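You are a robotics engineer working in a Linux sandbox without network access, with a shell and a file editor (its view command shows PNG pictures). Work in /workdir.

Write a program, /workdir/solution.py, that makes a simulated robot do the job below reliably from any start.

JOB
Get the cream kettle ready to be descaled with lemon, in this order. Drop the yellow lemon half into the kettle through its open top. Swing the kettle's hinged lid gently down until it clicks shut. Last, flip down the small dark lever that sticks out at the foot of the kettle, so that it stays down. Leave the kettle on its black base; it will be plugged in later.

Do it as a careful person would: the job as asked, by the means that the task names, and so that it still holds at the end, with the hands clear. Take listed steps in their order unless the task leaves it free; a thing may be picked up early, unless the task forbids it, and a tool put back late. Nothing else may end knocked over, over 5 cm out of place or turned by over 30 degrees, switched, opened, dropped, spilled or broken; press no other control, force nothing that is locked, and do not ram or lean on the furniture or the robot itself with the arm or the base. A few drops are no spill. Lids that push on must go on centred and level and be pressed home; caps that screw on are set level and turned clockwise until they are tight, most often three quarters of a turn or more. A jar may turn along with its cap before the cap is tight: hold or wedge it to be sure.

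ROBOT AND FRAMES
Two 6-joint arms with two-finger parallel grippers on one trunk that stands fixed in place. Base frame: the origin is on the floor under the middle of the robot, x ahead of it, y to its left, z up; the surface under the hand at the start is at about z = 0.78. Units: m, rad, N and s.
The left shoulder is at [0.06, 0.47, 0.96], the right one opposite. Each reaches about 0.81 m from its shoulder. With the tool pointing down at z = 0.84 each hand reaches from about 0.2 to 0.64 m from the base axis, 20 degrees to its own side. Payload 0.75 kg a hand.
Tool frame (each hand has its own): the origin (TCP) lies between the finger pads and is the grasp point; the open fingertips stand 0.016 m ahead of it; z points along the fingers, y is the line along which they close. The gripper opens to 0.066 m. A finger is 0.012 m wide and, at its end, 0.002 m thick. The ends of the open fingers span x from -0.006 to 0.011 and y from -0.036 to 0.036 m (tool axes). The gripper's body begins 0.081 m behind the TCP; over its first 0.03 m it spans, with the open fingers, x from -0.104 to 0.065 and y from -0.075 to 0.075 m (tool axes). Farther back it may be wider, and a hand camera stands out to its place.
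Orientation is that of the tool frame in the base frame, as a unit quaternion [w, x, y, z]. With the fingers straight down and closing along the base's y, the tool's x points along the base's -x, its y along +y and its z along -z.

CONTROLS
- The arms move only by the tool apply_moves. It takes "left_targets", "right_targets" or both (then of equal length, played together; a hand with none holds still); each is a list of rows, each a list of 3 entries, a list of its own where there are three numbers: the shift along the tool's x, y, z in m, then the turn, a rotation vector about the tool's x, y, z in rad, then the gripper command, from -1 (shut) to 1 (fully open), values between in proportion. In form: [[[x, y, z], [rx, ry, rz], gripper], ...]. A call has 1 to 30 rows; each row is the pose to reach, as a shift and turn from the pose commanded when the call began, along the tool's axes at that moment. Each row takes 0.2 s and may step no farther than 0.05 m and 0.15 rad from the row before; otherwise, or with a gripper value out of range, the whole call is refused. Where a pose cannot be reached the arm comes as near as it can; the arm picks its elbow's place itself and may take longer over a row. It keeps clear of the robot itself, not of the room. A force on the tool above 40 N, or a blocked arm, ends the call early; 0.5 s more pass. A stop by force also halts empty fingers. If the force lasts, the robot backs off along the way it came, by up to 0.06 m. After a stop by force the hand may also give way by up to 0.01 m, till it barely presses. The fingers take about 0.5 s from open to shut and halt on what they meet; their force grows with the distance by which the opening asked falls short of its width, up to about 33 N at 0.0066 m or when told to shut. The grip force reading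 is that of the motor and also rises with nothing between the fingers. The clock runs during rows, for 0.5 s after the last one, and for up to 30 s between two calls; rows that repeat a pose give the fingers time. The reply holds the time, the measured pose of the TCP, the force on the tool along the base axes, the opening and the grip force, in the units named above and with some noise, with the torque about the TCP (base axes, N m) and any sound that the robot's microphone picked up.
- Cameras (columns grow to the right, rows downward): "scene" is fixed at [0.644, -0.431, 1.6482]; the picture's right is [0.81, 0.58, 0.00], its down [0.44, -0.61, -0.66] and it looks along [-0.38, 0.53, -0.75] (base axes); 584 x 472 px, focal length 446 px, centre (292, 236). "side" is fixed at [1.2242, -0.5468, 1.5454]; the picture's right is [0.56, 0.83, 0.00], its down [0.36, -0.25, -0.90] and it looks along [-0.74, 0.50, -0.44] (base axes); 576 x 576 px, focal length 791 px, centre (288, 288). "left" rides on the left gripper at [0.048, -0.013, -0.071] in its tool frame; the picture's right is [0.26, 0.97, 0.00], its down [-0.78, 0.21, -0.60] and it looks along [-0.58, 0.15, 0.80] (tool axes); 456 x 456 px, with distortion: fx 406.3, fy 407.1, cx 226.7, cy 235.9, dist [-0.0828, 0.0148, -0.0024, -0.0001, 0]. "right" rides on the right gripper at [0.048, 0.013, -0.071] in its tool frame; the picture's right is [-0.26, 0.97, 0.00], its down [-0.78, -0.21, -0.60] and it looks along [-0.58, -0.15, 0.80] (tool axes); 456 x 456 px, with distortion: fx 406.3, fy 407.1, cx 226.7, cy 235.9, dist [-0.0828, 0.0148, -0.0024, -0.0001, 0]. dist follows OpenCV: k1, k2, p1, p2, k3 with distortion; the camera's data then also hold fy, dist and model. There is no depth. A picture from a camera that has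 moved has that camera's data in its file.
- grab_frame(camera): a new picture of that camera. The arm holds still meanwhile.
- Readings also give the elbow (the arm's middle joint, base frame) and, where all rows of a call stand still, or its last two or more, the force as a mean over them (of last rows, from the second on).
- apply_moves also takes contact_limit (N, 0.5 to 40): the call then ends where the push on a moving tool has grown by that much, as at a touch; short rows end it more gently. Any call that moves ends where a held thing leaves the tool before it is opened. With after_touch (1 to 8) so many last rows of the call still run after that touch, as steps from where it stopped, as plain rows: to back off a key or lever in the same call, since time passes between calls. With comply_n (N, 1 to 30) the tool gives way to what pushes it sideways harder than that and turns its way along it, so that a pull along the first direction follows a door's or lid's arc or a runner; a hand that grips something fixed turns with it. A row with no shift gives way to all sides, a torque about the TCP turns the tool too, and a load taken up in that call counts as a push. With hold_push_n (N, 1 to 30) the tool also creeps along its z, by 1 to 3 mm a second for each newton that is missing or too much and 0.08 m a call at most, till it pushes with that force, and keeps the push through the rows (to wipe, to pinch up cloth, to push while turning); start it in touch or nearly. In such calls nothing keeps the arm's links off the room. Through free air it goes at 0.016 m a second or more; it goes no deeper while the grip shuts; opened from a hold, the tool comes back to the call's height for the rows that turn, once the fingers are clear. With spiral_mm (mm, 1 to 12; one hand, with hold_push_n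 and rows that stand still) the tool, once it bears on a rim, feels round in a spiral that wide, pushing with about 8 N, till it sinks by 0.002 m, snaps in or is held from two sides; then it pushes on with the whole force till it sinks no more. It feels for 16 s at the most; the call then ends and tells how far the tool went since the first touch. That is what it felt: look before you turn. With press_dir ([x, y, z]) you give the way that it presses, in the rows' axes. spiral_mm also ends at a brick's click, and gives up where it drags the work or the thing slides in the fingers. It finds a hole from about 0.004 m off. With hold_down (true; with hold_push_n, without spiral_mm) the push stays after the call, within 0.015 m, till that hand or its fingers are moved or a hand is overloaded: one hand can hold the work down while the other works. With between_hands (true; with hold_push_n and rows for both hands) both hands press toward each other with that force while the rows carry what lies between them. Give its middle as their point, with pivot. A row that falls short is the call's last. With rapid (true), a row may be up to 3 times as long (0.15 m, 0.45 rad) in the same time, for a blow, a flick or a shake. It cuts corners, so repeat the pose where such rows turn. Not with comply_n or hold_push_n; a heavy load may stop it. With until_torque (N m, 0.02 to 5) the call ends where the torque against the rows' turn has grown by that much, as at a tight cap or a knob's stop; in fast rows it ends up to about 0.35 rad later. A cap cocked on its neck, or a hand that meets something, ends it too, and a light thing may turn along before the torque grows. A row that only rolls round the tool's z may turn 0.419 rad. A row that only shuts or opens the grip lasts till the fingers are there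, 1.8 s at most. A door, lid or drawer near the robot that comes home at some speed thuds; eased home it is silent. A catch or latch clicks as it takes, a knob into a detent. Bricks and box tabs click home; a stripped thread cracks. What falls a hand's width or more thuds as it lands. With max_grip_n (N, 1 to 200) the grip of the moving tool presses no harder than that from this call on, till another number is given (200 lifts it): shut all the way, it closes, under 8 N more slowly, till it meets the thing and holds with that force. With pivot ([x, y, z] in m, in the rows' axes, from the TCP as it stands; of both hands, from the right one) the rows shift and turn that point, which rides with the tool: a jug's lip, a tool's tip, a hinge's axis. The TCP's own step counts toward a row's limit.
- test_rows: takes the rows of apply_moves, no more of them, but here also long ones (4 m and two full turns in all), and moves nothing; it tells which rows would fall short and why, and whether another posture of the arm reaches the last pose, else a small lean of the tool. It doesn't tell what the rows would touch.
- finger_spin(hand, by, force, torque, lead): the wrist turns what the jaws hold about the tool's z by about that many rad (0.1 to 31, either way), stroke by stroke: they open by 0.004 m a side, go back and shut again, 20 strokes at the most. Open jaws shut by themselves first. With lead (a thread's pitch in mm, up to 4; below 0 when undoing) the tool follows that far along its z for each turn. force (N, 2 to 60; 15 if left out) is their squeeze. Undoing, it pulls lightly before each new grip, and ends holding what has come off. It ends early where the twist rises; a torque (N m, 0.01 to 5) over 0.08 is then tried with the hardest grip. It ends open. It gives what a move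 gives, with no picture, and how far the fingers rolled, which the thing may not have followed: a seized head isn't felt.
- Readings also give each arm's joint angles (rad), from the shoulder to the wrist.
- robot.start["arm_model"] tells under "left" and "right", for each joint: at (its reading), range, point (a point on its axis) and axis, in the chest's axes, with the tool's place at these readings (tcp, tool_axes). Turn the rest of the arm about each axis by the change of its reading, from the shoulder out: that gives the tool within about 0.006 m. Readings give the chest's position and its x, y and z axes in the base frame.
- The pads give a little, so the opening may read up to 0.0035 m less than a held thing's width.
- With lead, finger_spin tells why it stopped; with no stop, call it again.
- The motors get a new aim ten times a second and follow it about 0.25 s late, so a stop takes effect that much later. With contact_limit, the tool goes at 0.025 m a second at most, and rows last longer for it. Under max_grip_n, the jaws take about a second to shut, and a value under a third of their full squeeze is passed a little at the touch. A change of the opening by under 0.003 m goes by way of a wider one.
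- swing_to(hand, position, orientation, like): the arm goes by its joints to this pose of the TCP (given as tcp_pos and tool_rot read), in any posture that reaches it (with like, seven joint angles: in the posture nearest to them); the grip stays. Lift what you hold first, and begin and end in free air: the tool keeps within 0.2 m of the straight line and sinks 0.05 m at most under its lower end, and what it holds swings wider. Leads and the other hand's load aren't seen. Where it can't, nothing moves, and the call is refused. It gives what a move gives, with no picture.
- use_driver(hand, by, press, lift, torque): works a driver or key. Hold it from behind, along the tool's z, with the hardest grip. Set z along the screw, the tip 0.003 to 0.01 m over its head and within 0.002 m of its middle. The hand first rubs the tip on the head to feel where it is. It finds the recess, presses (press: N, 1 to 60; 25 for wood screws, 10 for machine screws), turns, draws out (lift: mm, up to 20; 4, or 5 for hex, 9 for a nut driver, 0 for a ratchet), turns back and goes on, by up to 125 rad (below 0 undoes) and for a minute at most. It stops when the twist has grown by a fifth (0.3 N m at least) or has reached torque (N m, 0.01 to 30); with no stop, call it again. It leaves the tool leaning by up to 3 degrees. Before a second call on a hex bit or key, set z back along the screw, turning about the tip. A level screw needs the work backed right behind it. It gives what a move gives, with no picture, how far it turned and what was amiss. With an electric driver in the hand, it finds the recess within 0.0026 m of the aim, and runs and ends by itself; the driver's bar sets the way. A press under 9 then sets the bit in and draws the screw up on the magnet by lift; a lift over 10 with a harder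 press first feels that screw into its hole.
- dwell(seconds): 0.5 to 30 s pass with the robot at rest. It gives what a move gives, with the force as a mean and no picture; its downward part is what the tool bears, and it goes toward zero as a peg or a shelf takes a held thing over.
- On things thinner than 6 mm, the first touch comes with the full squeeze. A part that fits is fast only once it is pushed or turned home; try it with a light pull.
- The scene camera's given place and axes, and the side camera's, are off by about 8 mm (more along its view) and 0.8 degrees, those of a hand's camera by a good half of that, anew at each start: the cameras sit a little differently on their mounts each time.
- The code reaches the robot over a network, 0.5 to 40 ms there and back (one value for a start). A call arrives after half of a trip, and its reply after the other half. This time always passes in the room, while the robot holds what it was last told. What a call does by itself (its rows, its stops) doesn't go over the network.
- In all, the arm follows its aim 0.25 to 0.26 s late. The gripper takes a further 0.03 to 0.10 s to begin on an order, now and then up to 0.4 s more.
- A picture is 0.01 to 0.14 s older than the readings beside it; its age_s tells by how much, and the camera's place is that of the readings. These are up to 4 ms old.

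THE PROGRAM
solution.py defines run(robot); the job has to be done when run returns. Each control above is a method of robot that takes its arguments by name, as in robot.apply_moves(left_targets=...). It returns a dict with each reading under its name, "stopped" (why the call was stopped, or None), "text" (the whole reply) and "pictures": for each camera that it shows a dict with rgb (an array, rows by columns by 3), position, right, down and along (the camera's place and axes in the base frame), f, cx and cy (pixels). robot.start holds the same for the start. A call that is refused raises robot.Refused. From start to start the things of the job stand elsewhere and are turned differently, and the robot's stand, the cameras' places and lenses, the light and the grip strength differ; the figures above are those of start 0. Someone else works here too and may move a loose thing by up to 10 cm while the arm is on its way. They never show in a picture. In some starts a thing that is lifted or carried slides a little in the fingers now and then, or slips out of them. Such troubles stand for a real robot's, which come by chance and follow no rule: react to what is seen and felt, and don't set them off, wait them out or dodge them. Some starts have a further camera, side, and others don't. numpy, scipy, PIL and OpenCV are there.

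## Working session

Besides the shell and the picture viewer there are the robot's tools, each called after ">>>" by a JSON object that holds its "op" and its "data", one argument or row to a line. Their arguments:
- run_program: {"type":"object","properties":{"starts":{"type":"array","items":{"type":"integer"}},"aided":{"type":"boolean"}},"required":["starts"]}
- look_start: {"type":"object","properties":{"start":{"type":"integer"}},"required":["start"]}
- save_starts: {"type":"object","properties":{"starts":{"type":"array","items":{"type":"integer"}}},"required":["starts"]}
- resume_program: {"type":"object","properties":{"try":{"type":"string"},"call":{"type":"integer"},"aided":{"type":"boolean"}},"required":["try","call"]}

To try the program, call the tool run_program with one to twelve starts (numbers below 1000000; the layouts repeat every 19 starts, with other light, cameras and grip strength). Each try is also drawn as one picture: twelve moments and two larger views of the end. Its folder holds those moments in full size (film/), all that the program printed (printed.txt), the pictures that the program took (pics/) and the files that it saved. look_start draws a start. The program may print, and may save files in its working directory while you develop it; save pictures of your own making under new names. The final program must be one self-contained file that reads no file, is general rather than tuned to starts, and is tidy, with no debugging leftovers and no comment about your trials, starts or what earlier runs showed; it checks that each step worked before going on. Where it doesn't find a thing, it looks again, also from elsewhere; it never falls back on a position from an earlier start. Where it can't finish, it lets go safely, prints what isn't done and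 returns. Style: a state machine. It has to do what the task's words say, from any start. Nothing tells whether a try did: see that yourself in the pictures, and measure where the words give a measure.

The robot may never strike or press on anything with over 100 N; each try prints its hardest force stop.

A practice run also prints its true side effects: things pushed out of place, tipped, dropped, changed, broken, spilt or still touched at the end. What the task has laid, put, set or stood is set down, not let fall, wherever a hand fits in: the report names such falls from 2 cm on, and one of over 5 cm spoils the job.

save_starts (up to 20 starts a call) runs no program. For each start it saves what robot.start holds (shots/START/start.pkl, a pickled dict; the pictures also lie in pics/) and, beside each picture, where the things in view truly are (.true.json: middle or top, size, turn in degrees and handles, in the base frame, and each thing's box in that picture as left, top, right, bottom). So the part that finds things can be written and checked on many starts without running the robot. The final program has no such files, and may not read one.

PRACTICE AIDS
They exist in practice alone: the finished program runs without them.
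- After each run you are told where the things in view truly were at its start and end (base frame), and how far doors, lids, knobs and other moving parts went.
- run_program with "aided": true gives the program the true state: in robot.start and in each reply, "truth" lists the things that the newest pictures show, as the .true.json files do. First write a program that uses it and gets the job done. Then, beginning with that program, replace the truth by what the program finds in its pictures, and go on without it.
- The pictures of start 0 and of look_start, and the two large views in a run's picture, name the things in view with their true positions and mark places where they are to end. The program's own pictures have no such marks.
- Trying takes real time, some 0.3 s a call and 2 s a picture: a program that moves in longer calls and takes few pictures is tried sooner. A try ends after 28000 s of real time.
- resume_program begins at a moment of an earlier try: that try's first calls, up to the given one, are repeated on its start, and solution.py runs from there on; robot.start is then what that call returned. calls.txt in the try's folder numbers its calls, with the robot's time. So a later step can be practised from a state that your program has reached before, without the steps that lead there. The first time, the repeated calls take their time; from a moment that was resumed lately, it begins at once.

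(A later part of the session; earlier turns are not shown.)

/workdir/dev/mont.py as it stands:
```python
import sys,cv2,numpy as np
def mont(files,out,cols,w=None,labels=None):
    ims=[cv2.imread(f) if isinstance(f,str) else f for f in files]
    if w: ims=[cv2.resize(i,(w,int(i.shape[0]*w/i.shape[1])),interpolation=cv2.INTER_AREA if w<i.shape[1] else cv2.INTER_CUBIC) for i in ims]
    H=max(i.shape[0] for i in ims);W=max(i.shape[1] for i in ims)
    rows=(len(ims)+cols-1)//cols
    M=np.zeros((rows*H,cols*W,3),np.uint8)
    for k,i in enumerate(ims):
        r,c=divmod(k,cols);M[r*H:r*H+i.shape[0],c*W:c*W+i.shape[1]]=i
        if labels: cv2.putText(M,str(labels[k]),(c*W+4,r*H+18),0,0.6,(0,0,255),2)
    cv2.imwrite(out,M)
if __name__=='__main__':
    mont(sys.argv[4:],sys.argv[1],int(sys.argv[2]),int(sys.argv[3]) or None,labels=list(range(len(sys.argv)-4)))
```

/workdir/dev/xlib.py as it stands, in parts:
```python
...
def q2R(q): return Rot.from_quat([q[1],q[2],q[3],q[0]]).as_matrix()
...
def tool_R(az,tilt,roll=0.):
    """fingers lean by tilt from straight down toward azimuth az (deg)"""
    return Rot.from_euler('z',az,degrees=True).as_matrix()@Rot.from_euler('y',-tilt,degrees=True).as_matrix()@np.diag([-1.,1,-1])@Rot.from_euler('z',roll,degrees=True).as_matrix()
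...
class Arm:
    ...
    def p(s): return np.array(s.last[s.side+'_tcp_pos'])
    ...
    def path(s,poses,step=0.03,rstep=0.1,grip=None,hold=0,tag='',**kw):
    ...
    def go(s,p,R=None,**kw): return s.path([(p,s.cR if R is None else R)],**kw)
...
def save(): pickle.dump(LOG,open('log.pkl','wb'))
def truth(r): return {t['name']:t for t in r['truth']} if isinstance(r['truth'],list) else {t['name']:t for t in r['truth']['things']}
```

>>> {"op": "run_program", "data": {
  "starts": [6],
  "aided": true
}}

```text
start 6: the program ran to its end; ended at 12 s after 23 calls; force stops 0; side effects: none; picture: runs/004_start6/film.png
truly, at the start (base frame, m): lemon half middle [0.397, 0.236, 0.797], turned -108.0 degrees; kettle middle [0.42, -0.081, 0.894], turned -90.0 degrees; kettle lid middle [0.421, -0.103, 1.052], turned to 81.8 degrees (shut 0.0, open 82.0); kettle switch middle [0.323, -0.106, 0.818], turned to 0.0 degrees (shut 0.0, open 14.0); kettle base middle [0.42, -0.05, 0.791], turned -90.0 degrees; ribbed glass middle [0.45, 0.82, 1.388], turned -90.0 degrees; kettle base cord middle [0.401, -0.251, 0.789]
truly, at the end (base frame, m): lemon half middle [0.397, 0.236, 0.797], turned -108.0 degrees; kettle middle [0.42, -0.081, 0.894], turned -90.0 degrees; kettle lid middle [0.421, -0.053, 0.995], turned to -0.0 degrees (shut 0.0, open 82.0); kettle switch middle [0.323, -0.105, 0.818], turned to 0.0 degrees (shut 0.0, open 14.0); kettle base middle [0.42, -0.05, 0.791], turned -90.0 degrees; kettle base cord middle [0.401, -0.251, 0.789]; ice cube middle [0.564, -0.238, 0.792], turned -104.0 degrees; ice cube middle [0.553, -0.267, 0.792], turned 148.0 degrees; ice cube middle [0.59, -0.217, 0.792], turned 102.0 degrees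; kettle base plug middle [0.388, -0.38, 0.801], turned -90.0 degrees; ice cube middle [0.606, -0.246, 0.792], turned 146.0 degrees; ice dish middle [0.595, -0.265, 0.798], turned -90.0 degrees; ice cube middle [0.566, -0.302, 0.792], turned 147.0 degrees; ice cube middle [0.595, -0.278, 0.792], turned 132.0 degrees; teaspoon middle [0.673, 0.049, 0.845], turned -105.0 degrees; ice cube middle [0.64, -0.251, 0.792], turned 3.0 degrees
truly, parts that move: kettle lid turns from 0 (shut) to 82 (open) degrees: 81.8 at the start, -0 to 81.8 on the way, -0 at the end; kettle switch turns from 0 (shut) to 14 (open) degrees: 0 at the start, 0 to 0 on the way, 0 at the end
          r t=3.4 p=[ 0.3406 -0.223   1.1599] err=[ 2.1  0.1 -3.3] rerr=[-0.2  0.9  0. ] F=[10.5, 6.6, 8.1] w=0.066 gf=0.1 stop=None []
          r t=4.7 p=[ 0.3881 -0.1665  1.09  ] err=[-0.4 -3.4  6.8] rerr=[ 0.6 -0.3  0. ] F=[2.4, -0.9, 7.1] w=0.0 gf=23.8 stop=None []
          r t=6.2 p=[ 0.3862 -0.1196  1.0835] err=[-2.3 -4.4  0.6] rerr=[0.3 0.3 0.2] F=[-9.6, -9.7, -4.5] w=0.0 gf=23.6 stop=None []
          r t=6.9 p=[ 0.3864 -0.118   1.0834] err=[-2.1 -4.2  0.6] rerr=[0.3 0.3 0.2] F=[-9.9, -10.0, -4.7] w=0.0 gf=23.9 stop=None []
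75.0 79.0 ['time: 6.9']
          r t=7.7 p=[ 0.3864 -0.1171  1.0845] err=[-2.1 -4.6  1.8] rerr=[0.3 0.3 0.2] F=[-8.6, -9.5, -4.8] w=0.0 gf=24.3 stop=None []
74.0 78.4 ['time: 7.7']
          r t=8.4 p=[ 0.3869 -0.1164  1.0838] err=[-1.6 -5.2  1.3] rerr=[0.2 0.3 0.1] F=[-9.7, -9.7, -4.6] w=0.0 gf=23.9 stop=None []
73.0 77.9 ['time: 8.4']
          r t=9.1 p=[ 0.3869 -0.1146  1.0842] err=[-1.6 -4.7  1.9] rerr=[0.3 0.3 0.2] F=[-9.8, -10.3, -5.3] w=0.0 gf=24.0 stop=None []
72.0 76.7 ['time: 9.1']
          r t=9.8 p=[ 0.3864 -0.1137  1.0843] err=[-2.1 -5.1  2.2] rerr=[0.3 0.3 0.2] F=[-9.1, -9.1, -4.3] w=0.0 gf=23.6 stop=None []
71.0 76.1 ['time: 9.8']
          r t=10.5 p=[ 0.3873 -0.1119  1.0842] err=[-1.2 -4.6  2.4] rerr=[0.3 0.3 0.2] F=[-10.2, -10.4, -5.5] w=0.0 gf=24.3 stop=None []
70.0 74.8 ['time: 10.5']
          r t=11.2 p=[ 0.3864 -0.1106  1.084 ] err=[-2.1 -4.6  2.4] rerr=[0.3 0.3 0.2] F=[-9.2, -9.2, -3.9] w=0.0 gf=23.7 stop=None []
69.0 65.4 ['time: 11.2']
 taken 65.4
 taken 59.2
 taken 50.3
 taken 37.9
 taken 15.9
 taken -0.0
          r t=12.2 p=[ 0.386  -0.1085  1.083 ] err=[-2.5 -3.8  1.7] rerr=[0.2 0.4 0.3] F=[-9.4, -10.6, -4.6] w=0.0 gf=23.5 stop=None []
68.0 -0.0 ['time: 12.2']
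 taken -0.0
 taken -0.0
 taken -0.0
 taken -0.0
 taken -0.0
 taken -0.0
```

```bash
cd /workdir; cat > dev/fing.py <<'E'
import sys,cv2,json,numpy as np,pickle
sys.path.insert(0,'dev')
from mont import mont
from xlib import *
ims=[]
for s,c in [(0,'left'),(5,'left'),(9,'left'),(1,'right'),(7,'right'),(12,'right')]:
    d=pickle.load(open(f'shots/{s}/start.pkl','rb'));p=d['pictures'][c]
    K=np.array([[p['f'],0,p['cx']],[0,p['fy'],p['cy']],[0,0,1]])
    im=cv2.undistort(p['rgb'][...,::-1].copy(),K,p['dist']);im=(255*(im/255.)**0.55).astype(np.uint8)
    R=q2R(d[c+'_tool_rot']);t=np.array(d[c+'_tcp_pos']);C=np.array([p['right'],p['down'],p['along']])
    print(s,c,(R.T@(p['position']-t)).round(4),(C@R).round(3).tolist(),p['f'],p['fy'],p['cx'],p['cy'],p['dist'])
    im=cv2.resize(im,None,fx=1.3,fy=1.3)
    for x in(-0.006,0.006,0.011):
      for y in(-0.033,0.033):
        q=K@C@(R@[x,y,0.016]+t-p['position']);q=q[:2]/q[2]*1.3
        cv2.circle(im,tuple(int(v) for v in q),2,(0,0,255),-1)
    ims.append(im)
mont(ims,'viz/a.png',3)
E
python3 dev/fing.py
```

```text
0 left [ 0.0466 -0.013  -0.0723] [[0.257, 0.966, 0.0], [-0.776, 0.206, -0.596], [-0.576, 0.153, 0.803]] 406.3 407.1 226.7 235.9 [-0.0828  0.0148 -0.0024 -0.0001  0.    ]
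5 left [ 0.0476 -0.0133 -0.0717] [[0.255, 0.967, 0.0], [-0.776, 0.205, -0.596], [-0.576, 0.152, 0.803]] 406.3 407.1 226.7 235.9 [-0.0828  0.0148 -0.0024 -0.0001  0.    ]
9 left [ 0.0477 -0.0122 -0.0716] [[0.255, 0.967, 0.001], [-0.777, 0.206, -0.594], [-0.575, 0.151, 0.804]] 406.3 407.1 226.7 235.9 [-0.0828  0.0148 -0.0024 -0.0001  0.    ]
1 right [ 0.049   0.0125 -0.0704] [[-0.257, 0.966, 0.001], [-0.776, -0.206, -0.596], [-0.576, -0.154, 0.803]] 406.3 407.1 226.7 235.9 [-0.0828  0.0148 -0.0024 -0.0001  0.    ]
7 right [ 0.0486  0.0118 -0.071 ] [[-0.257, 0.966, 0.003], [-0.776, -0.205, -0.596], [-0.575, -0.155, 0.803]] 406.3 407.1 226.7 235.9 [-0.0828  0.0148 -0.0024 -0.0001  0.    ]
12 right [ 0.0474  0.0117 -0.0707] [[-0.255, 0.967, -0.0], [-0.774, -0.204, -0.599], [-0.579, -0.152, 0.801]] 406.3 407.1 226.7 235.9 [-0.0828  0.0148 -0.0024 -0.0001  0.    ]
```

View /workdir/viz/a.png

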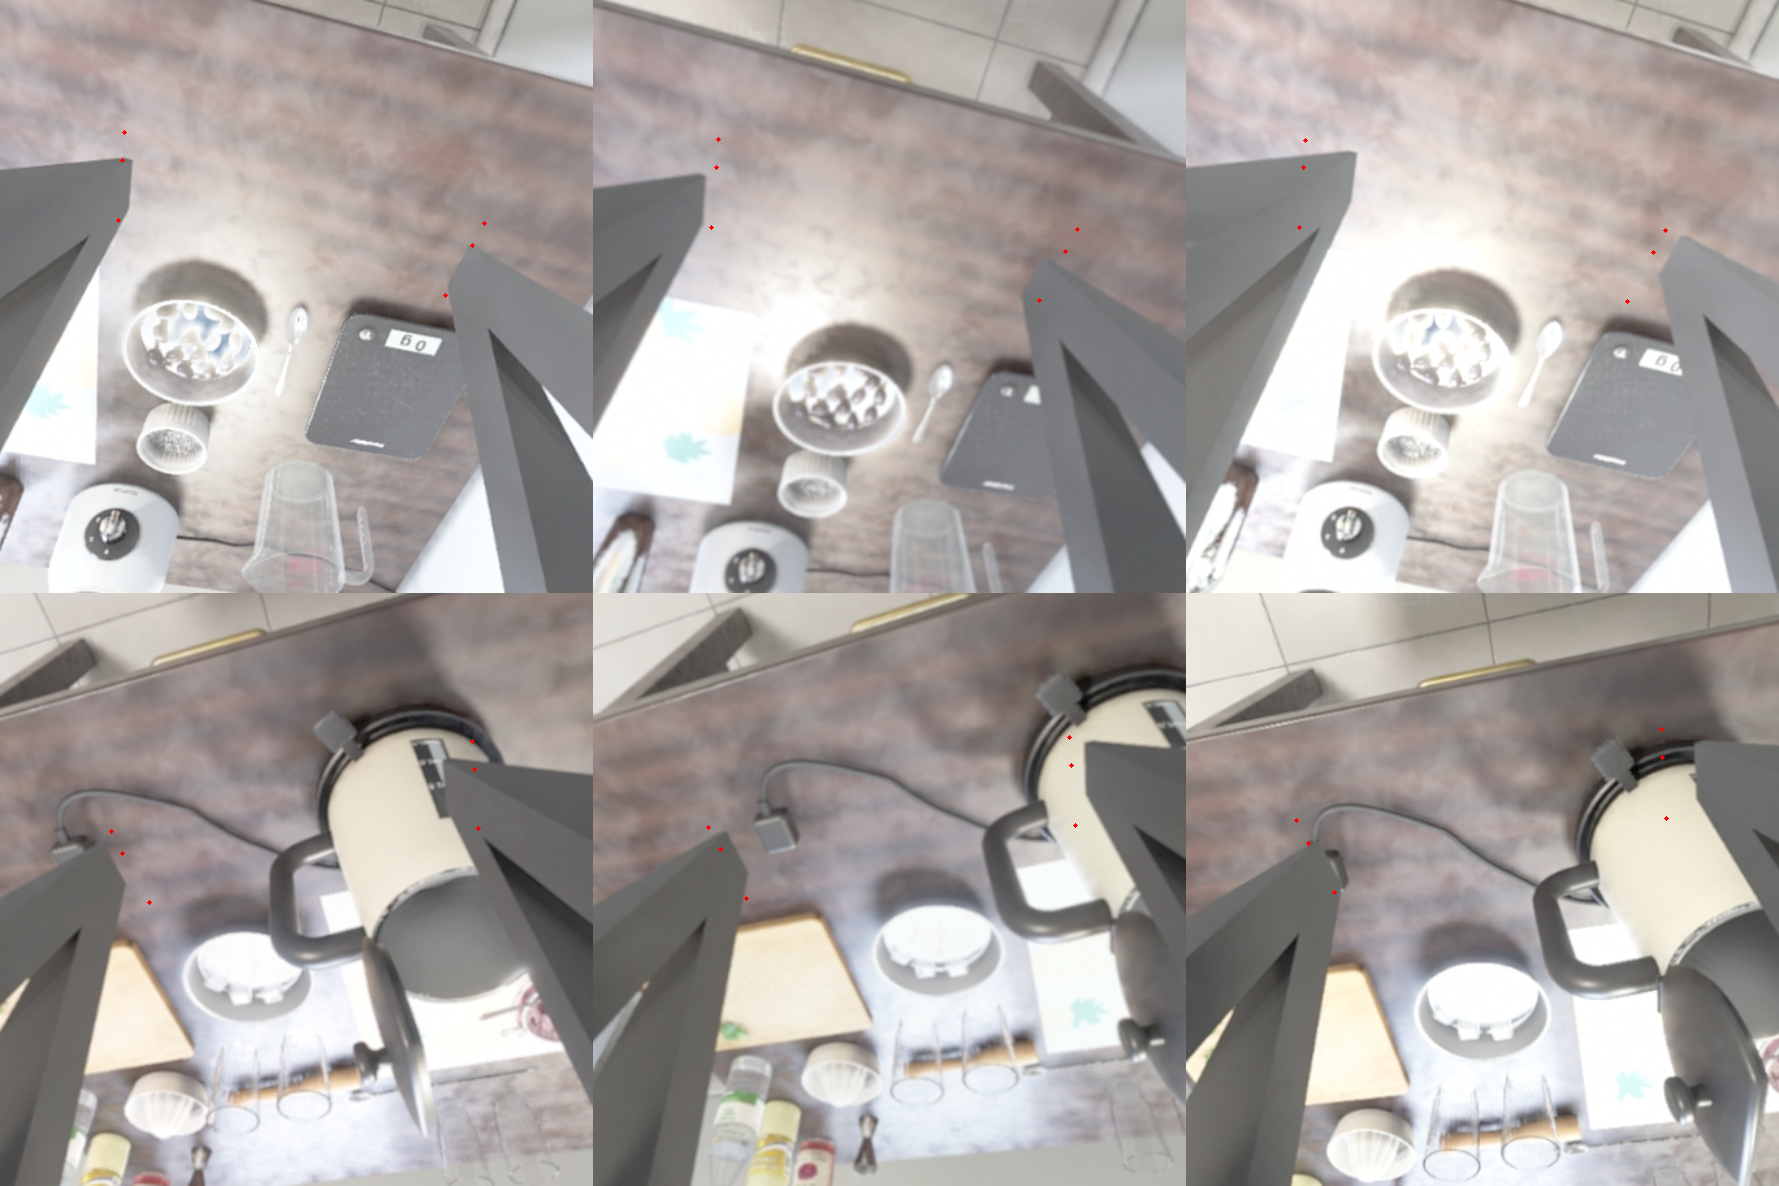

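```bash
cd /workdir; cat >> dev/xlib.py <<'E'
def ik(side,p,R):
    sh=np.array([0.06,0.47 if side=='left' else -0.47,0.96]);w=np.array(p)-0.2*R[:,2]-sh
    az=np.arctan2(w[1],w[0]);h=np.hypot(w[0],w[1]);d=np.hypot(h,w[2]);a,b=0.3059,0.3
    if d>a+b: return d,None
    el=np.arctan2(w[2],h);A=np.arccos((a*a+d*d-b*b)/(2*a*d));B=np.arccos((b*b+d*d-a*a)/(2*b*d))
    pf=el-B
    F=tool_R(np.degrees(az),90+np.degrees(pf));M=F.T@R
    q4,q5,q6=Rot.from_matrix(M).as_euler('ZYZ')
    return round(d,3),np.degrees([az,np.pi/2-el-A-0.1974,A+B+0.1974,q4,q5,q6]).round(0)
E
cat > dev/t.py <<'E'
import sys;sys.path.insert(0,'dev')
from xlib import *
print(ik('right',[0.2876,-0.2072,1.2027],tool_R(0,0)),np.degrees([0.857,0.103,0.944,0.003,2.105,0.855]))
for ax in([0.52,0,0.78],[0.42,-0.1,0.78],[0.52,-0.1,0.78],[0.42,0,0.78]):
  ax=np.array(ax);print(ax)
  for az,t0,t1 in[(90,70,50),(75,70,48),(60,60,45)]:
    o=ax+[0,-0.074,0.292];s=ax+[0,0.013,0.238]
    R0=tool_R(az,t0);R1=tool_R(az,t1)
    print('  knob',az,ik('right',o-0.008*R0[:,2],R0),ik('right',s-0.008*R1[:,2],R1))
  R0=tool_R(30,45);print('  lever',ik('right',ax+[-0.1,-0.058,0.03]-0.016*R0[:,2],R0))
  a=np.degrees(np.arctan2(ax[1]-0.47,ax[0]-0.06))
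  for t in(45,55,65):
    print('  drop',t,ik('left',ax+[0,0.005,0.235],tool_R(a,t)),ik('left',ax+[0,0.005,0.235],tool_R(a,t,160)))
E
python3 dev/t.py
cat > dev/x4.py <<'E'
def run(robot):
    T=truth(robot.start)
    piv=np.array(T['kettle lid']['pivot']);ax=np.array([piv[0],piv[1]+0.062,0.78]);lem=np.array(T['lemon half']['centre'])
    sw=np.array(T['kettle switch']['centre']);kn=np.array(T['kettle lid']['handles'][0])
    L=Arm(robot,'left');R=Arm(robot,'right')
    def snap(A,tag):
        r=A.snap(tag);r['read']={k:v for k,v in A.last.items() if k.startswith(A.side)}
    for g in (0.3,-0.3,1):
        R.go(R.cp,grip=g,hold=2);snap(R,'grip');L.go(L.cp,grip=g,hold=2);snap(L,'grip')
    R.go(ax+[-0.2,-0.1,0.36],tool_R(25,0));snap(R,'over')
    R.go(ax+[-0.17,-0.1,0.30],tool_R(20,30));snap(R,'over2')
    Rs=tool_R(30,45)
    R.go(sw+[-0.07,-0.04,0.10],Rs);snap(R,'sw1')
    R.go(sw+[-0.04,-0.023,0.05],Rs);snap(R,'sw2')
    R.go(sw+[-0.07,-0.04,0.20],Rs)
    R.go(kn+[-0.12,-0.05,0.03],tool_R(20,45));snap(R,'kn0')
    Rk=tool_R(80,55)
    R.go(kn+[-0.03,-0.16,0.02],Rk);snap(R,'kn1')
    R.go(kn+[-0.01,-0.09,0.02],Rk);snap(R,'kn2')
    R.go(kn-0.04*Rk[:,2],Rk);snap(R,'kn3')
    R.go(kn+[-0.03,-0.16,0.05],Rk)
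    R.go(ax+[-0.2,-0.25,0.36],tool_R(35,0))
    a=np.degrees(np.arctan2(ax[1]-0.47,ax[0]-0.06));u=np.array([np.cos(np.radians(a)),np.sin(np.radians(a)),0])
    L.go(ax-0.25*u+[0,0,0.32],tool_R(a,25));snap(L,'l0')
    L.go(ax-0.15*u+[0,0,0.27],tool_R(a,50));snap(L,'l1')
    L.go(ax-0.22*u+[0,0,0.32],tool_R(a,50))
    L.go(L.cp,tool_R(a,55,80),rstep=0.14);L.go(L.cp,tool_R(a,60,160),rstep=0.14);snap(L,'l2')
    L.go(ax-0.10*u+[0,0,0.30]);snap(L,'l3')
    L.go(ax-0.03*u+[0,0,0.27]);snap(L,'l4');L.snap('l4','scene');L.snap('l4','side')
    save()
E
cat dev/xlib.py dev/x4.py > solution.py
```

```text
(np.float64(0.563), array([ 49.,   5.,  55.,   0., 120.,  49.])) [ 49.10248304   5.90146529  54.08721586   0.17188734 120.60761588
  48.98789148]
[0.52 0.   0.78]
  knob 90 (np.float64(0.534), array([ 24.,  31.,  68.,  72.,  65., -90.])) (np.float64(0.594), array([ 35.,  49.,  34.,  42.,  69., -60.]))
  knob 75 (np.float64(0.494), array([ 27.,  22.,  82.,  76.,  46., -90.])) (np.float64(0.572), array([ 38.,  39.,  50.,  33.,  54., -48.]))
  knob 60 (np.float64(0.491), array([ 33.,  17.,  83.,  48.,  32., -57.])) (np.float64(0.564), array([ 43.,  36.,  54.,  17.,  47., -24.]))
  lever (np.float64(0.406), array([ 56.,  31., 107., -91.,  18., 110.]))
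  drop 45 (np.float64(0.549), array([-45.,  33.,  61.,  -0.,  41.,   1.])) (np.float64(0.549), array([-45.,  33.,  61.,  -0.,  41., 161.]))
  drop 55 (np.float64(0.519), array([-45.,  29.,  74.,  -1.,  23.,   1.])) (np.float64(0.519), array([-45.,  29.,  74.,  -1.,  23., 161.]))
  drop 65 (np.float64(0.493), array([-45.,  27.,  82.,  -4.,   6.,   4.])) (np.float64(0.493), array([-45.,  27.,  82.,  -4.,   6., 164.]))
[ 0.42 -0.1   0.78]
  knob 90 (np.float64(0.416), array([  16.,    7.,  105.,   76.,   69., -106.])) (np.float64(0.465), array([ 32.,  15.,  91.,  52.,  56., -82.]))
  knob 75 (np.float64(0.375), array([  19.,   -2.,  115.,   82.,   52., -104.])) (np.float64(0.443), array([ 36.,  10.,  97.,  45.,  41., -65.]))
  knob 60 (np.float64(0.373), array([ 27.,  -8., 115.,  61.,  32., -74.])) (np.float64(0.435), array([ 42.,   7.,  99.,  24.,  32., -34.]))
  lever (np.float64(0.268), array([  62.,   15.,  139., -123.,   26.,  149.]))
  drop 45 (np.float64(0.564), array([-57.,  37.,  54.,  -0.,  44.,   0.])) (np.float64(0.564), array([-57.,  37.,  54.,  -0.,  44., 160.]))
  drop 55 (np.float64(0.534), array([-57.,  32.,  68.,  -1.,  25.,   1.])) (np.float64(0.534), array([-57.,  32.,  68.,  -1.,  25., 161.]))
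  drop 65 (np.float64(0.508), array([-57.,  30.,  77.,  -2.,   8.,   2.])) (np.float64(0.508), array([-57.,  30.,  77.,  -2.,   8., 162.]))
[ 0.52 -0.1   0.78]
  knob 90 (np.float64(0.505), array([ 12.,  24.,  78.,  72.,  74., -98.])) (np.float64(0.546), array([ 26.,  33.,  63.,  49.,  67., -77.]))
  knob 75 (np.float64(0.461), array([ 15.,  15.,  92.,  77.,  57., -98.])) (np.float64(0.52), array([ 29.,  26.,  73.,  43.,  52., -64.]))
  knob 60 (np.float64(0.451), array([ 21.,   9.,  95.,  59.,  40., -75.])) (np.float64(0.507), array([ 33.,  22.,  78.,  28.,  42., -41.]))
  lever (np.float64(0.328), array([  46.,   22.,  126., -135.,   16.,  148.]))
  drop 45 (np.float64(0.6191409051679274), None) (np.float64(0.6191409051679274), None)
  drop 55 (np.float64(0.59), array([-51.,  49.,  38.,  -0.,  38.,   1.])) (np.float64(0.59), array([-51.,  49.,  38.,  -0.,  38., 161.]))
  drop 65 (np.float64(0.565), array([-51.,  43.,  54.,  -1.,  18.,   1.])) (np.float64(0.565), array([-51.,  43.,  54.,  -1.,  18., 161.]))
[0.42 0.   0.78]
  knob 90 (np.float64(0.451), array([  29.,   13.,   95.,   78.,   57., -100.])) (np.float64(0.521), array([ 42.,  27.,  73.,  46.,  52., -68.]))
  knob 75 (np.float64(0.415), array([ 34.,   6., 105.,  84.,  38., -99.])) (np.float64(0.503), array([ 46.,  22.,  79.,  34.,  40., -48.]))
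  knob 60 (np.float64(0.421), array([ 42.,   2., 103.,  47.,  22., -54.])) (np.float64(0.501), array([ 51.,  21.,  80.,  11.,  35., -15.]))
  lever (np.float64(0.359), array([ 69.,  25., 119., -94.,  27., 124.]))
  drop 45 (np.float64(0.488), array([-52.,  19.,  84.,  -1.,  32.,   1.])) (np.float64(0.488), array([-52.,  19.,  84.,  -1.,  32., 161.]))
  drop 55 (np.float64(0.457), array([-52.,  16.,  93.,  -1.,  15.,   1.])) (np.float64(0.457), array([-52.,  16.,  93.,  -1.,  15., 161.]))
  drop 65 (np.float64(0.43), array([ -52.,   16.,  101., -165.,    1.,  165.])) (np.float64(0.43), array([ -52.,   16.,  101., -165.,    1.,  -35.]))
```

>>> {"op": "run_program", "data": {
  "starts": [5,15,8],
  "aided": true
}}

```text
start 5: the program ran to its end; ended at 40 s after 45 calls; force stops 0; side effects: none; picture: runs/005_start5/film.png
truly, at the start (base frame, m): lemon half middle [0.494, 0.145, 0.797], turned -164.0 degrees; kettle middle [0.52, -0.032, 0.894], turned -90.0 degrees; kettle lid middle [0.521, -0.053, 1.052], turned to 81.8 degrees (shut 0.0, open 82.0); kettle switch middle [0.423, -0.056, 0.818], turned to 0.0 degrees (shut 0.0, open 14.0)
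truly, at the end (base frame, m): lemon half middle [0.494, 0.145, 0.797], turned -164.0 degrees; kettle middle [0.52, -0.032, 0.894], turned -90.0 degrees; kettle lid middle [0.521, -0.053, 1.052], turned to 81.8 degrees (shut 0.0, open 82.0); kettle switch middle [0.423, -0.056, 0.818], turned to 0.0 degrees (shut 0.0, open 14.0); kettle base middle [0.52, 0.0, 0.791], turned -90.0 degrees; kettle base cord middle [0.501, -0.201, 0.789]; teaspoon middle [0.773, 0.099, 0.845], turned -105.0 degrees; mesh strainer middle [0.743, 0.171, 0.83], turned -112.0 degrees; ice cube middle [0.664, -0.189, 0.792], turned -104.0 degrees; ice cube middle [0.69, -0.167, 0.792], turned 102.0 degrees; ice cube middle [0.653, -0.217, 0.792], turned 148.0 degrees; kettle base plug middle [0.488, -0.33, 0.801], turned -90.0 degrees; ice cube middle [0.706, -0.196, 0.792], turned 146.0 degrees; steel bowl middle [0.795, 0.148, 0.812], turned -90.0 degrees; ice dish middle [0.695, -0.215, 0.798], turned -90.0 degrees; ice cube middle [0.695, -0.228, 0.792], turned 132.0 degrees
truly, parts that move: kettle lid turns from 0 (shut) to 82 (open) degrees: 81.8 at the start, 81.8 to 81.8 on the way, 81.8 at the end; kettle switch turns from 0 (shut) to 14 (open) degrees: 0 at the start, 0 to 0 on the way, 0 at the end
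=0.1 stop=None []
          r t=9.7 p=[ 0.319  -0.1004  1.1434] err=[-1.  -0.4  3.4] rerr=[ 0.2 -0.1 -0. ] F=[-14.9, -21.2, -17.8] w=0.0655 gf=0.0 stop=None []
          r t=11.4 p=[ 0.3524 -0.0975  1.0695] err=[  2.4   2.5 -10.5] rerr=[-1.1  1.2  0.2] F=[9.1, 16.9, 5.6] w=0.0655 gf=0.0 stop=None []
          r t=13.2 p=[ 0.3556 -0.0934  0.9273] err=[2.6 2.6 9.3] rerr=[ 0.8 -0.4 -0.7] F=[2.2, 1.0, 4.8] w=0.0655 gf=0.0 stop=None []
          r t=14.4 p=[ 0.3791 -0.081   0.8702] err=[-3.9 -2.   2.2] rerr=[-0.1 -0.2  0. ] F=[-7.3, -10.4, 5.4] w=0.0655 gf=0.0 stop=None []
          r t=16.1 p=[ 0.3535 -0.0975  1.0025] err=[  0.5  -1.5 -15.5] rerr=[-1.6  0.7 -0.1] F=[1.3, -0.9, -9.1] w=0.0655 gf=0.1 stop=None []
          r t=17.4 p=[ 0.3995 -0.1219  1.0849] err=[ -0.5   2.1 -17.1] rerr=[-1.2  1.1  0.2] F=[-0.4, 0.7, -8.2] w=0.0655 gf=0.1 stop=None []
          r t=20.2 p=[ 0.4874 -0.2353  1.0924] err=[-2.6 -1.3  0.4] rerr=[ 0.   0.3 -0.4] F=[-15.1, -1.7, -5.6] w=0.0655 gf=0.0 stop=None []
          r t=21.4 p=[ 0.5069 -0.1667  1.092 ] err=[-3.1 -2.7  0. ] rerr=[0.3 0.5 0. ] F=[-17.4, -7.6, -5.6] w=0.0655 gf=0.1 stop=None []
          r t=22.3 p=[ 0.5125 -0.1108  1.0949] err=[-1.8 -4.5 -0. ] rerr=[ 0.1  0.6 -0. ] F=[-18.2, -9.4, -6.2] w=0.0655 gf=0.0 stop=None []
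          r t=23.8 p=[ 0.4967 -0.2335  1.1102] err=[  6.7   0.5 -11.8] rerr=[ 0.2  1.5 -0.1] F=[19.7, 4.8, 3.7] w=0.0655 gf=0.0 stop=None []
          r t=26.9 p=[ 0.3195 -0.2529  1.1415] err=[-0.5 -2.9  1.5] rerr=[ 0.9 -0.1  0.2] F=[-10.3, -9.1, -12.0] w=0.0655 gf=0.1 stop=None []
          l t=29.7 p=[0.3427 0.1816 1.0971] err=[-2.4  2.9 -2.9] rerr=[0.9 0.5 0.4] F=[-7.6, 8.7, -6.1] w=0.066 gf=0.0 stop=None []
          l t=31.2 p=[0.413  0.1068 1.0521] err=[-2.1 -0.4  2.1] rerr=[ 0.5  0.1 -0.1] F=[1.2, -0.7, 6.3] w=0.066 gf=0.0 stop=None []
          l t=32.4 p=[0.3703 0.1526 1.0922] err=[ 4.2 -4.6 -7.8] rerr=[ 0.9  0.5 -0.1] F=[5.9, -8.2, 1.6] w=0.066 gf=0.1 stop=None []
          l t=34.9 p=[0.3672 0.1551 1.0903] err=[ 1.1 -2.1 -9.7] rerr=[ 1.5  0.7 -0.1] F=[7.6, -10.0, 3.5] w=0.066 gf=0.0 stop=None []
          l t=37.4 p=[0.3673 0.155  1.091 ] err=[ 1.2 -2.2 -9. ] rerr=[1.2 0.9 0.2] F=[8.2, -8.3, 3.4] w=0.066 gf=0.1 stop=None []
          l t=39.0 p=[0.4471 0.0735 1.0763] err=[-3.   2.  -3.7] rerr=[ 0.8 -0.  -0. ] F=[-8.7, 8.6, -4.3] w=0.066 gf=0.1 stop=None []
          l t=40.1 p=[0.4975 0.0229 1.0474] err=[-1.5  1.5 -2.6] rerr=[ 0.8 -0.1 -0.1] F=[-11.2, 11.3, -4.1] w=0.066 gf=0.0 stop=None []

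start 15: the program ran to its end; ended at 41 s after 45 calls; force stops 0; side effects: none; picture: runs/005_start15/film.png
truly, at the start (base frame, m): lemon half middle [0.357, 0.13, 0.797], turned -33.0 degrees; kettle middle [0.42, -0.132, 0.894], turned -90.0 degrees; kettle lid middle [0.421, -0.153, 1.052], turned to 81.8 degrees (shut 0.0, open 82.0); kettle switch middle [0.323, -0.156, 0.818], turned to 0.0 degrees (shut 0.0, open 14.0); kettle base cord middle [0.401, -0.301, 0.789]; kettle base middle [0.42, -0.1, 0.791], turned -90.0 degrees; kettle base plug middle [0.388, -0.43, 0.801], turned -90.0 degrees; honey jar middle [0.57, 0.77, 1.378], turned 0.0 degrees
truly, at the end (base frame, m): lemon half middle [0.357, 0.13, 0.797], turned -33.0 degrees; kettle middle [0.42, -0.132, 0.894], turned -90.0 degrees; kettle lid middle [0.421, -0.153, 1.052], turned to 81.8 degrees (shut 0.0, open 82.0); kettle switch middle [0.323, -0.156, 0.818], turned to 0.0 degrees (shut 0.0, open 14.0); kettle base middle [0.42, -0.1, 0.791], turned -90.0 degrees; kettle base cord middle [0.401, -0.301, 0.789]; teaspoon middle [0.673, -0.001, 0.845], turned -105.0 degrees; mesh strainer middle [0.643, 0.071, 0.83], turned -112.0 degrees; ice cube middle [0.564, -0.289, 0.792], turned -104.0 degrees; kettle base plug middle [0.388, -0.43, 0.801], turned -90.0 degrees; ice cube middle [0.59, -0.267, 0.792], turned 102.0 degrees; ice cube middle [0.553, -0.317, 0.792], turned 148.0 degrees; ice cube middle [0.606, -0.296, 0.792], turned 146.0 degrees; steel bowl middle [0.695, 0.048, 0.812], turned -90.0 degrees; ice dish middle [0.595, -0.315, 0.798], turned -90.0 degrees; ice cube middle [0.595, -0.328, 0.792], turned 132.0 degrees
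truly, parts that move: kettle lid turns from 0 (shut) to 82 (open) degrees: 81.8 at the start, 81.8 to 81.8 on the way, 81.8 at the end; kettle switch turns from 0 (shut) to 14 (open) degrees: 0 at the start, 0 to 0 on the way, 0 at the end; right table drawer slides from 0 (shut) to 320 (open) mm: 0 at the start, 0 to 0 on the way, 0 at the end
 stop=None []
          r t=9.3 p=[ 0.223  -0.197   1.1367] err=[ 3.   3.  -3.3] rerr=[-0.7  0.3 -0.8] F=[9.0, 14.1, 11.5] w=0.0661 gf=0.0 stop=None []
          r t=11.1 p=[ 0.2501 -0.1975  1.0767] err=[ 0.1  2.5 -3.3] rerr=[-0.7  0.3 -0. ] F=[5.4, 12.6, 7.4] w=0.0661 gf=0.1 stop=None []
          r t=12.8 p=[ 0.2565 -0.1943  0.9262] err=[3.5 1.7 8.2] rerr=[ 1.1 -0.4 -0.6] F=[0.8, 1.3, 6.1] w=0.0661 gf=0.0 stop=None []
          r t=14.0 p=[ 0.282  -0.1817  0.8706] err=[-1.  -2.7  2.6] rerr=[ 0.2 -0.2 -0.1] F=[-7.3, -9.9, 4.3] w=0.0661 gf=0.0 stop=None []
          r t=15.7 p=[ 0.2534 -0.198   1.009 ] err=[ 0.4 -2.  -9. ] rerr=[-1.   0.1 -0.2] F=[1.5, 0.6, -9.6] w=0.0661 gf=0.0 stop=None []
          r t=17.1 p=[ 0.2986 -0.2236  1.0931] err=[-1.4  0.4 -8.9] rerr=[-0.7  0.3  0.2] F=[-0.1, 1.3, -9.4] w=0.0661 gf=0.1 stop=None []
          r t=19.8 p=[ 0.3863 -0.3343  1.0897] err=[-3.7 -0.3 -2.3] rerr=[ 0.3  0.4 -0.2] F=[-11.4, 3.4, -5.8] w=0.0661 gf=0.0 stop=None []
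          r t=21.0 p=[ 0.4062 -0.2672  1.0901] err=[-3.8 -3.2 -1.9] rerr=[0.3 0.1 0.2] F=[-13.5, -3.1, -5.1] w=0.0661 gf=0.1 stop=None []
          r t=21.9 p=[ 0.411  -0.2095  1.0946] err=[-3.3 -3.2 -0.3] rerr=[0.4 0.2 0.2] F=[-13.8, -4.5, -5.0] w=0.0661 gf=0.2 stop=None []
          r t=23.5 p=[ 0.3942 -0.3331  1.1174] err=[ 4.2  0.9 -4.6] rerr=[ 0.8  1.1 -0.2] F=[12.9, -0.7, 1.4] w=0.0661 gf=0.0 stop=None []
          r t=26.6 p=[ 0.22   -0.3512  1.1373] err=[ 0.  -1.2 -2.7] rerr=[ 0.3 -0.   0.3] F=[-3.4, -3.6, -10.6] w=0.0661 gf=0.0 stop=None []
          l t=29.7 p=[0.2849 0.1154 1.0959] err=[-1.6  4.  -4.1] rerr=[1.1 0.1 0.7] F=[-7.4, 12.3, -7.6] w=0.0659 gf=0.0 stop=None []
          l t=31.4 p=[0.3383 0.0273 1.0521] err=[-1.6  0.5  2.1] rerr=[ 0.4 -0.4 -0.1] F=[1.2, -3.6, 8.2] w=0.0659 gf=0.2 stop=None []
          l t=32.5 p=[0.306  0.0813 1.0884] err=[  3.5  -4.7 -11.6] rerr=[1.3 0.2 0. ] F=[7.3, -12.4, 2.8] w=0.0659 gf=0.1 stop=None []
          l t=35.1 p=[0.3037 0.0821 1.0882] err=[  1.2  -3.9 -11.8] rerr=[ 1.8  0.5 -0.2] F=[8.2, -14.3, 5.0] w=0.0659 gf=0.0 stop=None []
          l t=37.8 p=[0.3031 0.0823 1.088 ] err=[  0.6  -3.7 -12. ] rerr=[ 1.9  0.2 -0.1] F=[7.2, -14.5, 4.0] w=0.0659 gf=0.1 stop=None []
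          l t=39.4 p=[ 0.3633 -0.0131  1.0738] err=[-3.3  2.4 -6.2] rerr=[ 1.1 -0.3 -0.2] F=[-9.0, 13.0, -5.9] w=0.0659 gf=0.1 stop=None []
          l t=40.5 p=[ 0.4012 -0.0725  1.0441] err=[-2.8  2.1 -5.9] rerr=[ 1.1 -0.2 -0.3] F=[-12.0, 16.7, -4.4] w=0.0659 gf=0.0 stop=None []

start 8: the program ran to its end; ended at 42 s after 45 calls; force stops 0; side effects: none; picture: runs/005_start8/film.png
truly, at the start (base frame, m): lemon half middle [0.437, 0.156, 0.797], turned 130.0 degrees; kettle middle [0.52, -0.131, 0.894], turned -90.0 degrees; kettle lid middle [0.521, -0.153, 1.052], turned to 81.8 degrees (shut 0.0, open 82.0); kettle switch middle [0.423, -0.156, 0.818], turned to 0.0 degrees (shut 0.0, open 14.0); ribbed glass middle [0.45, 0.77, 1.388], turned -90.0 degrees; ribbed glass middle [0.55, 0.77, 1.388], turned -90.0 degrees
truly, at the end (base frame, m): lemon half middle [0.437, 0.156, 0.797], turned 130.0 degrees; kettle middle [0.52, -0.131, 0.894], turned -90.0 degrees; kettle lid middle [0.521, -0.153, 1.052], turned to 81.8 degrees (shut 0.0, open 82.0); kettle switch middle [0.423, -0.156, 0.818], turned to 0.0 degrees (shut 0.0, open 14.0); kettle base middle [0.52, -0.1, 0.791], turned -90.0 degrees; kettle base cord middle [0.501, -0.301, 0.789]; teaspoon middle [0.773, -0.001, 0.845], turned -105.0 degrees; mesh strainer middle [0.743, 0.071, 0.83], turned -112.0 degrees; ice cube middle [0.69, -0.267, 0.792], turned 102.0 degrees; ice cube middle [0.664, -0.288, 0.792], turned -104.0 degrees; kettle base plug middle [0.488, -0.43, 0.801], turned -90.0 degrees; ice cube middle [0.653, -0.317, 0.792], turned 148.0 degrees; steel bowl middle [0.795, 0.048, 0.812], turned -90.0 degrees; ice cube middle [0.706, -0.296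, 0.792], turned 146.0 degrees; ice dish middle [0.695, -0.315, 0.798], turned -90.0 degrees; ice cube middle [0.695, -0.328, 0.792], turned 132.0 degrees
truly, parts that move: kettle lid turns from 0 (shut) to 82 (open) degrees: 81.8 at the start, 81.8 to 81.8 on the way, 81.8 at the end; kettle switch turns from 0 (shut) to 14 (open) degrees: 0 at the start, 0 to 0 on the way, 0 at the end; right table drawer slides from 0 (shut) to 320 (open) mm: 0 at the start, 0 to 0 on the way, 0 at the end
op=None []
          r t=10.2 p=[ 0.3212 -0.1974  1.1355] err=[ 1.2  2.6 -4.5] rerr=[-0.5  0.5 -0.3] F=[10.1, 12.3, 9.8] w=0.0657 gf=0.1 stop=None []
          r t=11.9 p=[ 0.3512 -0.1987  1.0756] err=[ 1.2  1.3 -4.4] rerr=[-0.7  1.  -0.1] F=[10.2, 10.6, 4.7] w=0.0657 gf=0.1 stop=None []
          r t=13.8 p=[ 0.3552 -0.1948  0.9248] err=[2.2 1.2 6.8] rerr=[ 0.9 -0.4 -0.6] F=[-0.5, 1.9, 2.9] w=0.0657 gf=0.0 stop=None []
          r t=14.9 p=[ 0.3798 -0.1785  0.869 ] err=[-3.2  0.5  1. ] rerr=[0.4 0.2 0.2] F=[-8.4, -8.9, 3.6] w=0.0657 gf=0.1 stop=None []
          r t=16.7 p=[ 0.3519 -0.1989  1.0065] err=[ -1.1  -2.9 -11.5] rerr=[-0.8  0.8 -0. ] F=[2.4, -0.8, -8.4] w=0.0657 gf=0.1 stop=None []
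          r t=18.1 p=[ 0.3968 -0.224   1.098 ] err=[-3.2 -0.  -4. ] rerr=[-0.1  0.2  0.3] F=[-5.5, -5.4, -8.1] w=0.0657 gf=0.1 stop=None []
          r t=20.8 p=[ 0.4859 -0.3354  1.0912] err=[-4.1 -1.4 -0.8] rerr=[ 0.3  0.4 -0.4] F=[-14.7, 1.9, -4.4] w=0.0657 gf=0.1 stop=None []
          r t=22.0 p=[ 0.5055 -0.2674  1.093 ] err=[-4.5 -3.4  1. ] rerr=[ 0.5  0.2 -0. ] F=[-15.7, -2.0, -5.2] w=0.0657 gf=0.0 stop=None []
          r t=23.0 p=[ 0.5112 -0.2103  1.0947] err=[-3.1 -4.  -0.2] rerr=[0.4 0.3 0. ] F=[-15.9, -4.3, -5.0] w=0.0657 gf=0.0 stop=None []
          r t=24.6 p=[ 0.4953 -0.3333  1.1123] err=[ 5.3  0.7 -9.7] rerr=[ 0.4  1.4 -0.2] F=[18.1, -0.4, 3.0] w=0.0657 gf=0.0 stop=None []
          r t=27.7 p=[ 0.3227 -0.351   1.1331] err=[ 2.7 -1.  -6.9] rerr=[0.1 1.  0.2] F=[2.4, 0.0, -7.2] w=0.0657 gf=0.0 stop=None []
          l t=30.8 p=[0.3607 0.0984 1.0974] err=[-2.3  3.9 -2.6] rerr=[0.8 0.2 0.3] F=[-7.7, 11.2, -6.4] w=0.0656 gf=0.1 stop=None []
          l t=32.4 p=[0.4255 0.0176 1.0517] err=[-0.3  0.9  1.7] rerr=[ 0.7 -0.3 -0. ] F=[1.4, -1.2, 5.9] w=0.0656 gf=0.0 stop=None []
          l t=33.6 p=[0.3861 0.0665 1.0864] err=[  4.3  -4.7 -13.6] rerr=[ 1.7  0.3 -0. ] F=[8.8, -12.4, 1.7] w=0.0656 gf=0.0 stop=None []
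          l t=36.1 p=[0.3837 0.0677 1.0845] err=[  1.9  -3.5 -15.5] rerr=[1.7 0.8 0.2] F=[10.8, -13.4, 4.2] w=0.0656 gf=0.1 stop=None []
          l t=38.7 p=[0.3835 0.0678 1.085 ] err=[  1.7  -3.4 -15. ] rerr=[ 1.7  0.7 -0.1] F=[8.4, -13.0, 1.3] w=0.0656 gf=0.2 stop=None []
          l t=40.2 p=[ 0.4557 -0.0203  1.0771] err=[-1.5  1.9 -2.9] rerr=[ 0.9 -0.2 -0.1] F=[-9.8, 13.5, -4.3] w=0.0656 gf=0.1 stop=None []
          l t=41.4 p=[ 0.5002 -0.075   1.0455] err=[-1.   1.7 -4.5] rerr=[ 1.1 -0.1 -0.1] F=[-13.7, 17.6, -5.2] w=0.0656 gf=0.0 stop=None []
```

```bash
cd /workdir; python3 - <<'E'
import sys;sys.path.insert(0,'dev')
import pickle,numpy as np
from mont import mont
L=pickle.load(open('runs/005_start8/log.pkl','rb'))[6:]
mont([(255*(r['pictures'][r['cam']]['rgb'][...,::-1]/255.)**0.7).astype(np.uint8) for r in L],'viz/a.png',5,380,[r['tag'] for r in L])
E
```

```text
(no output)
```

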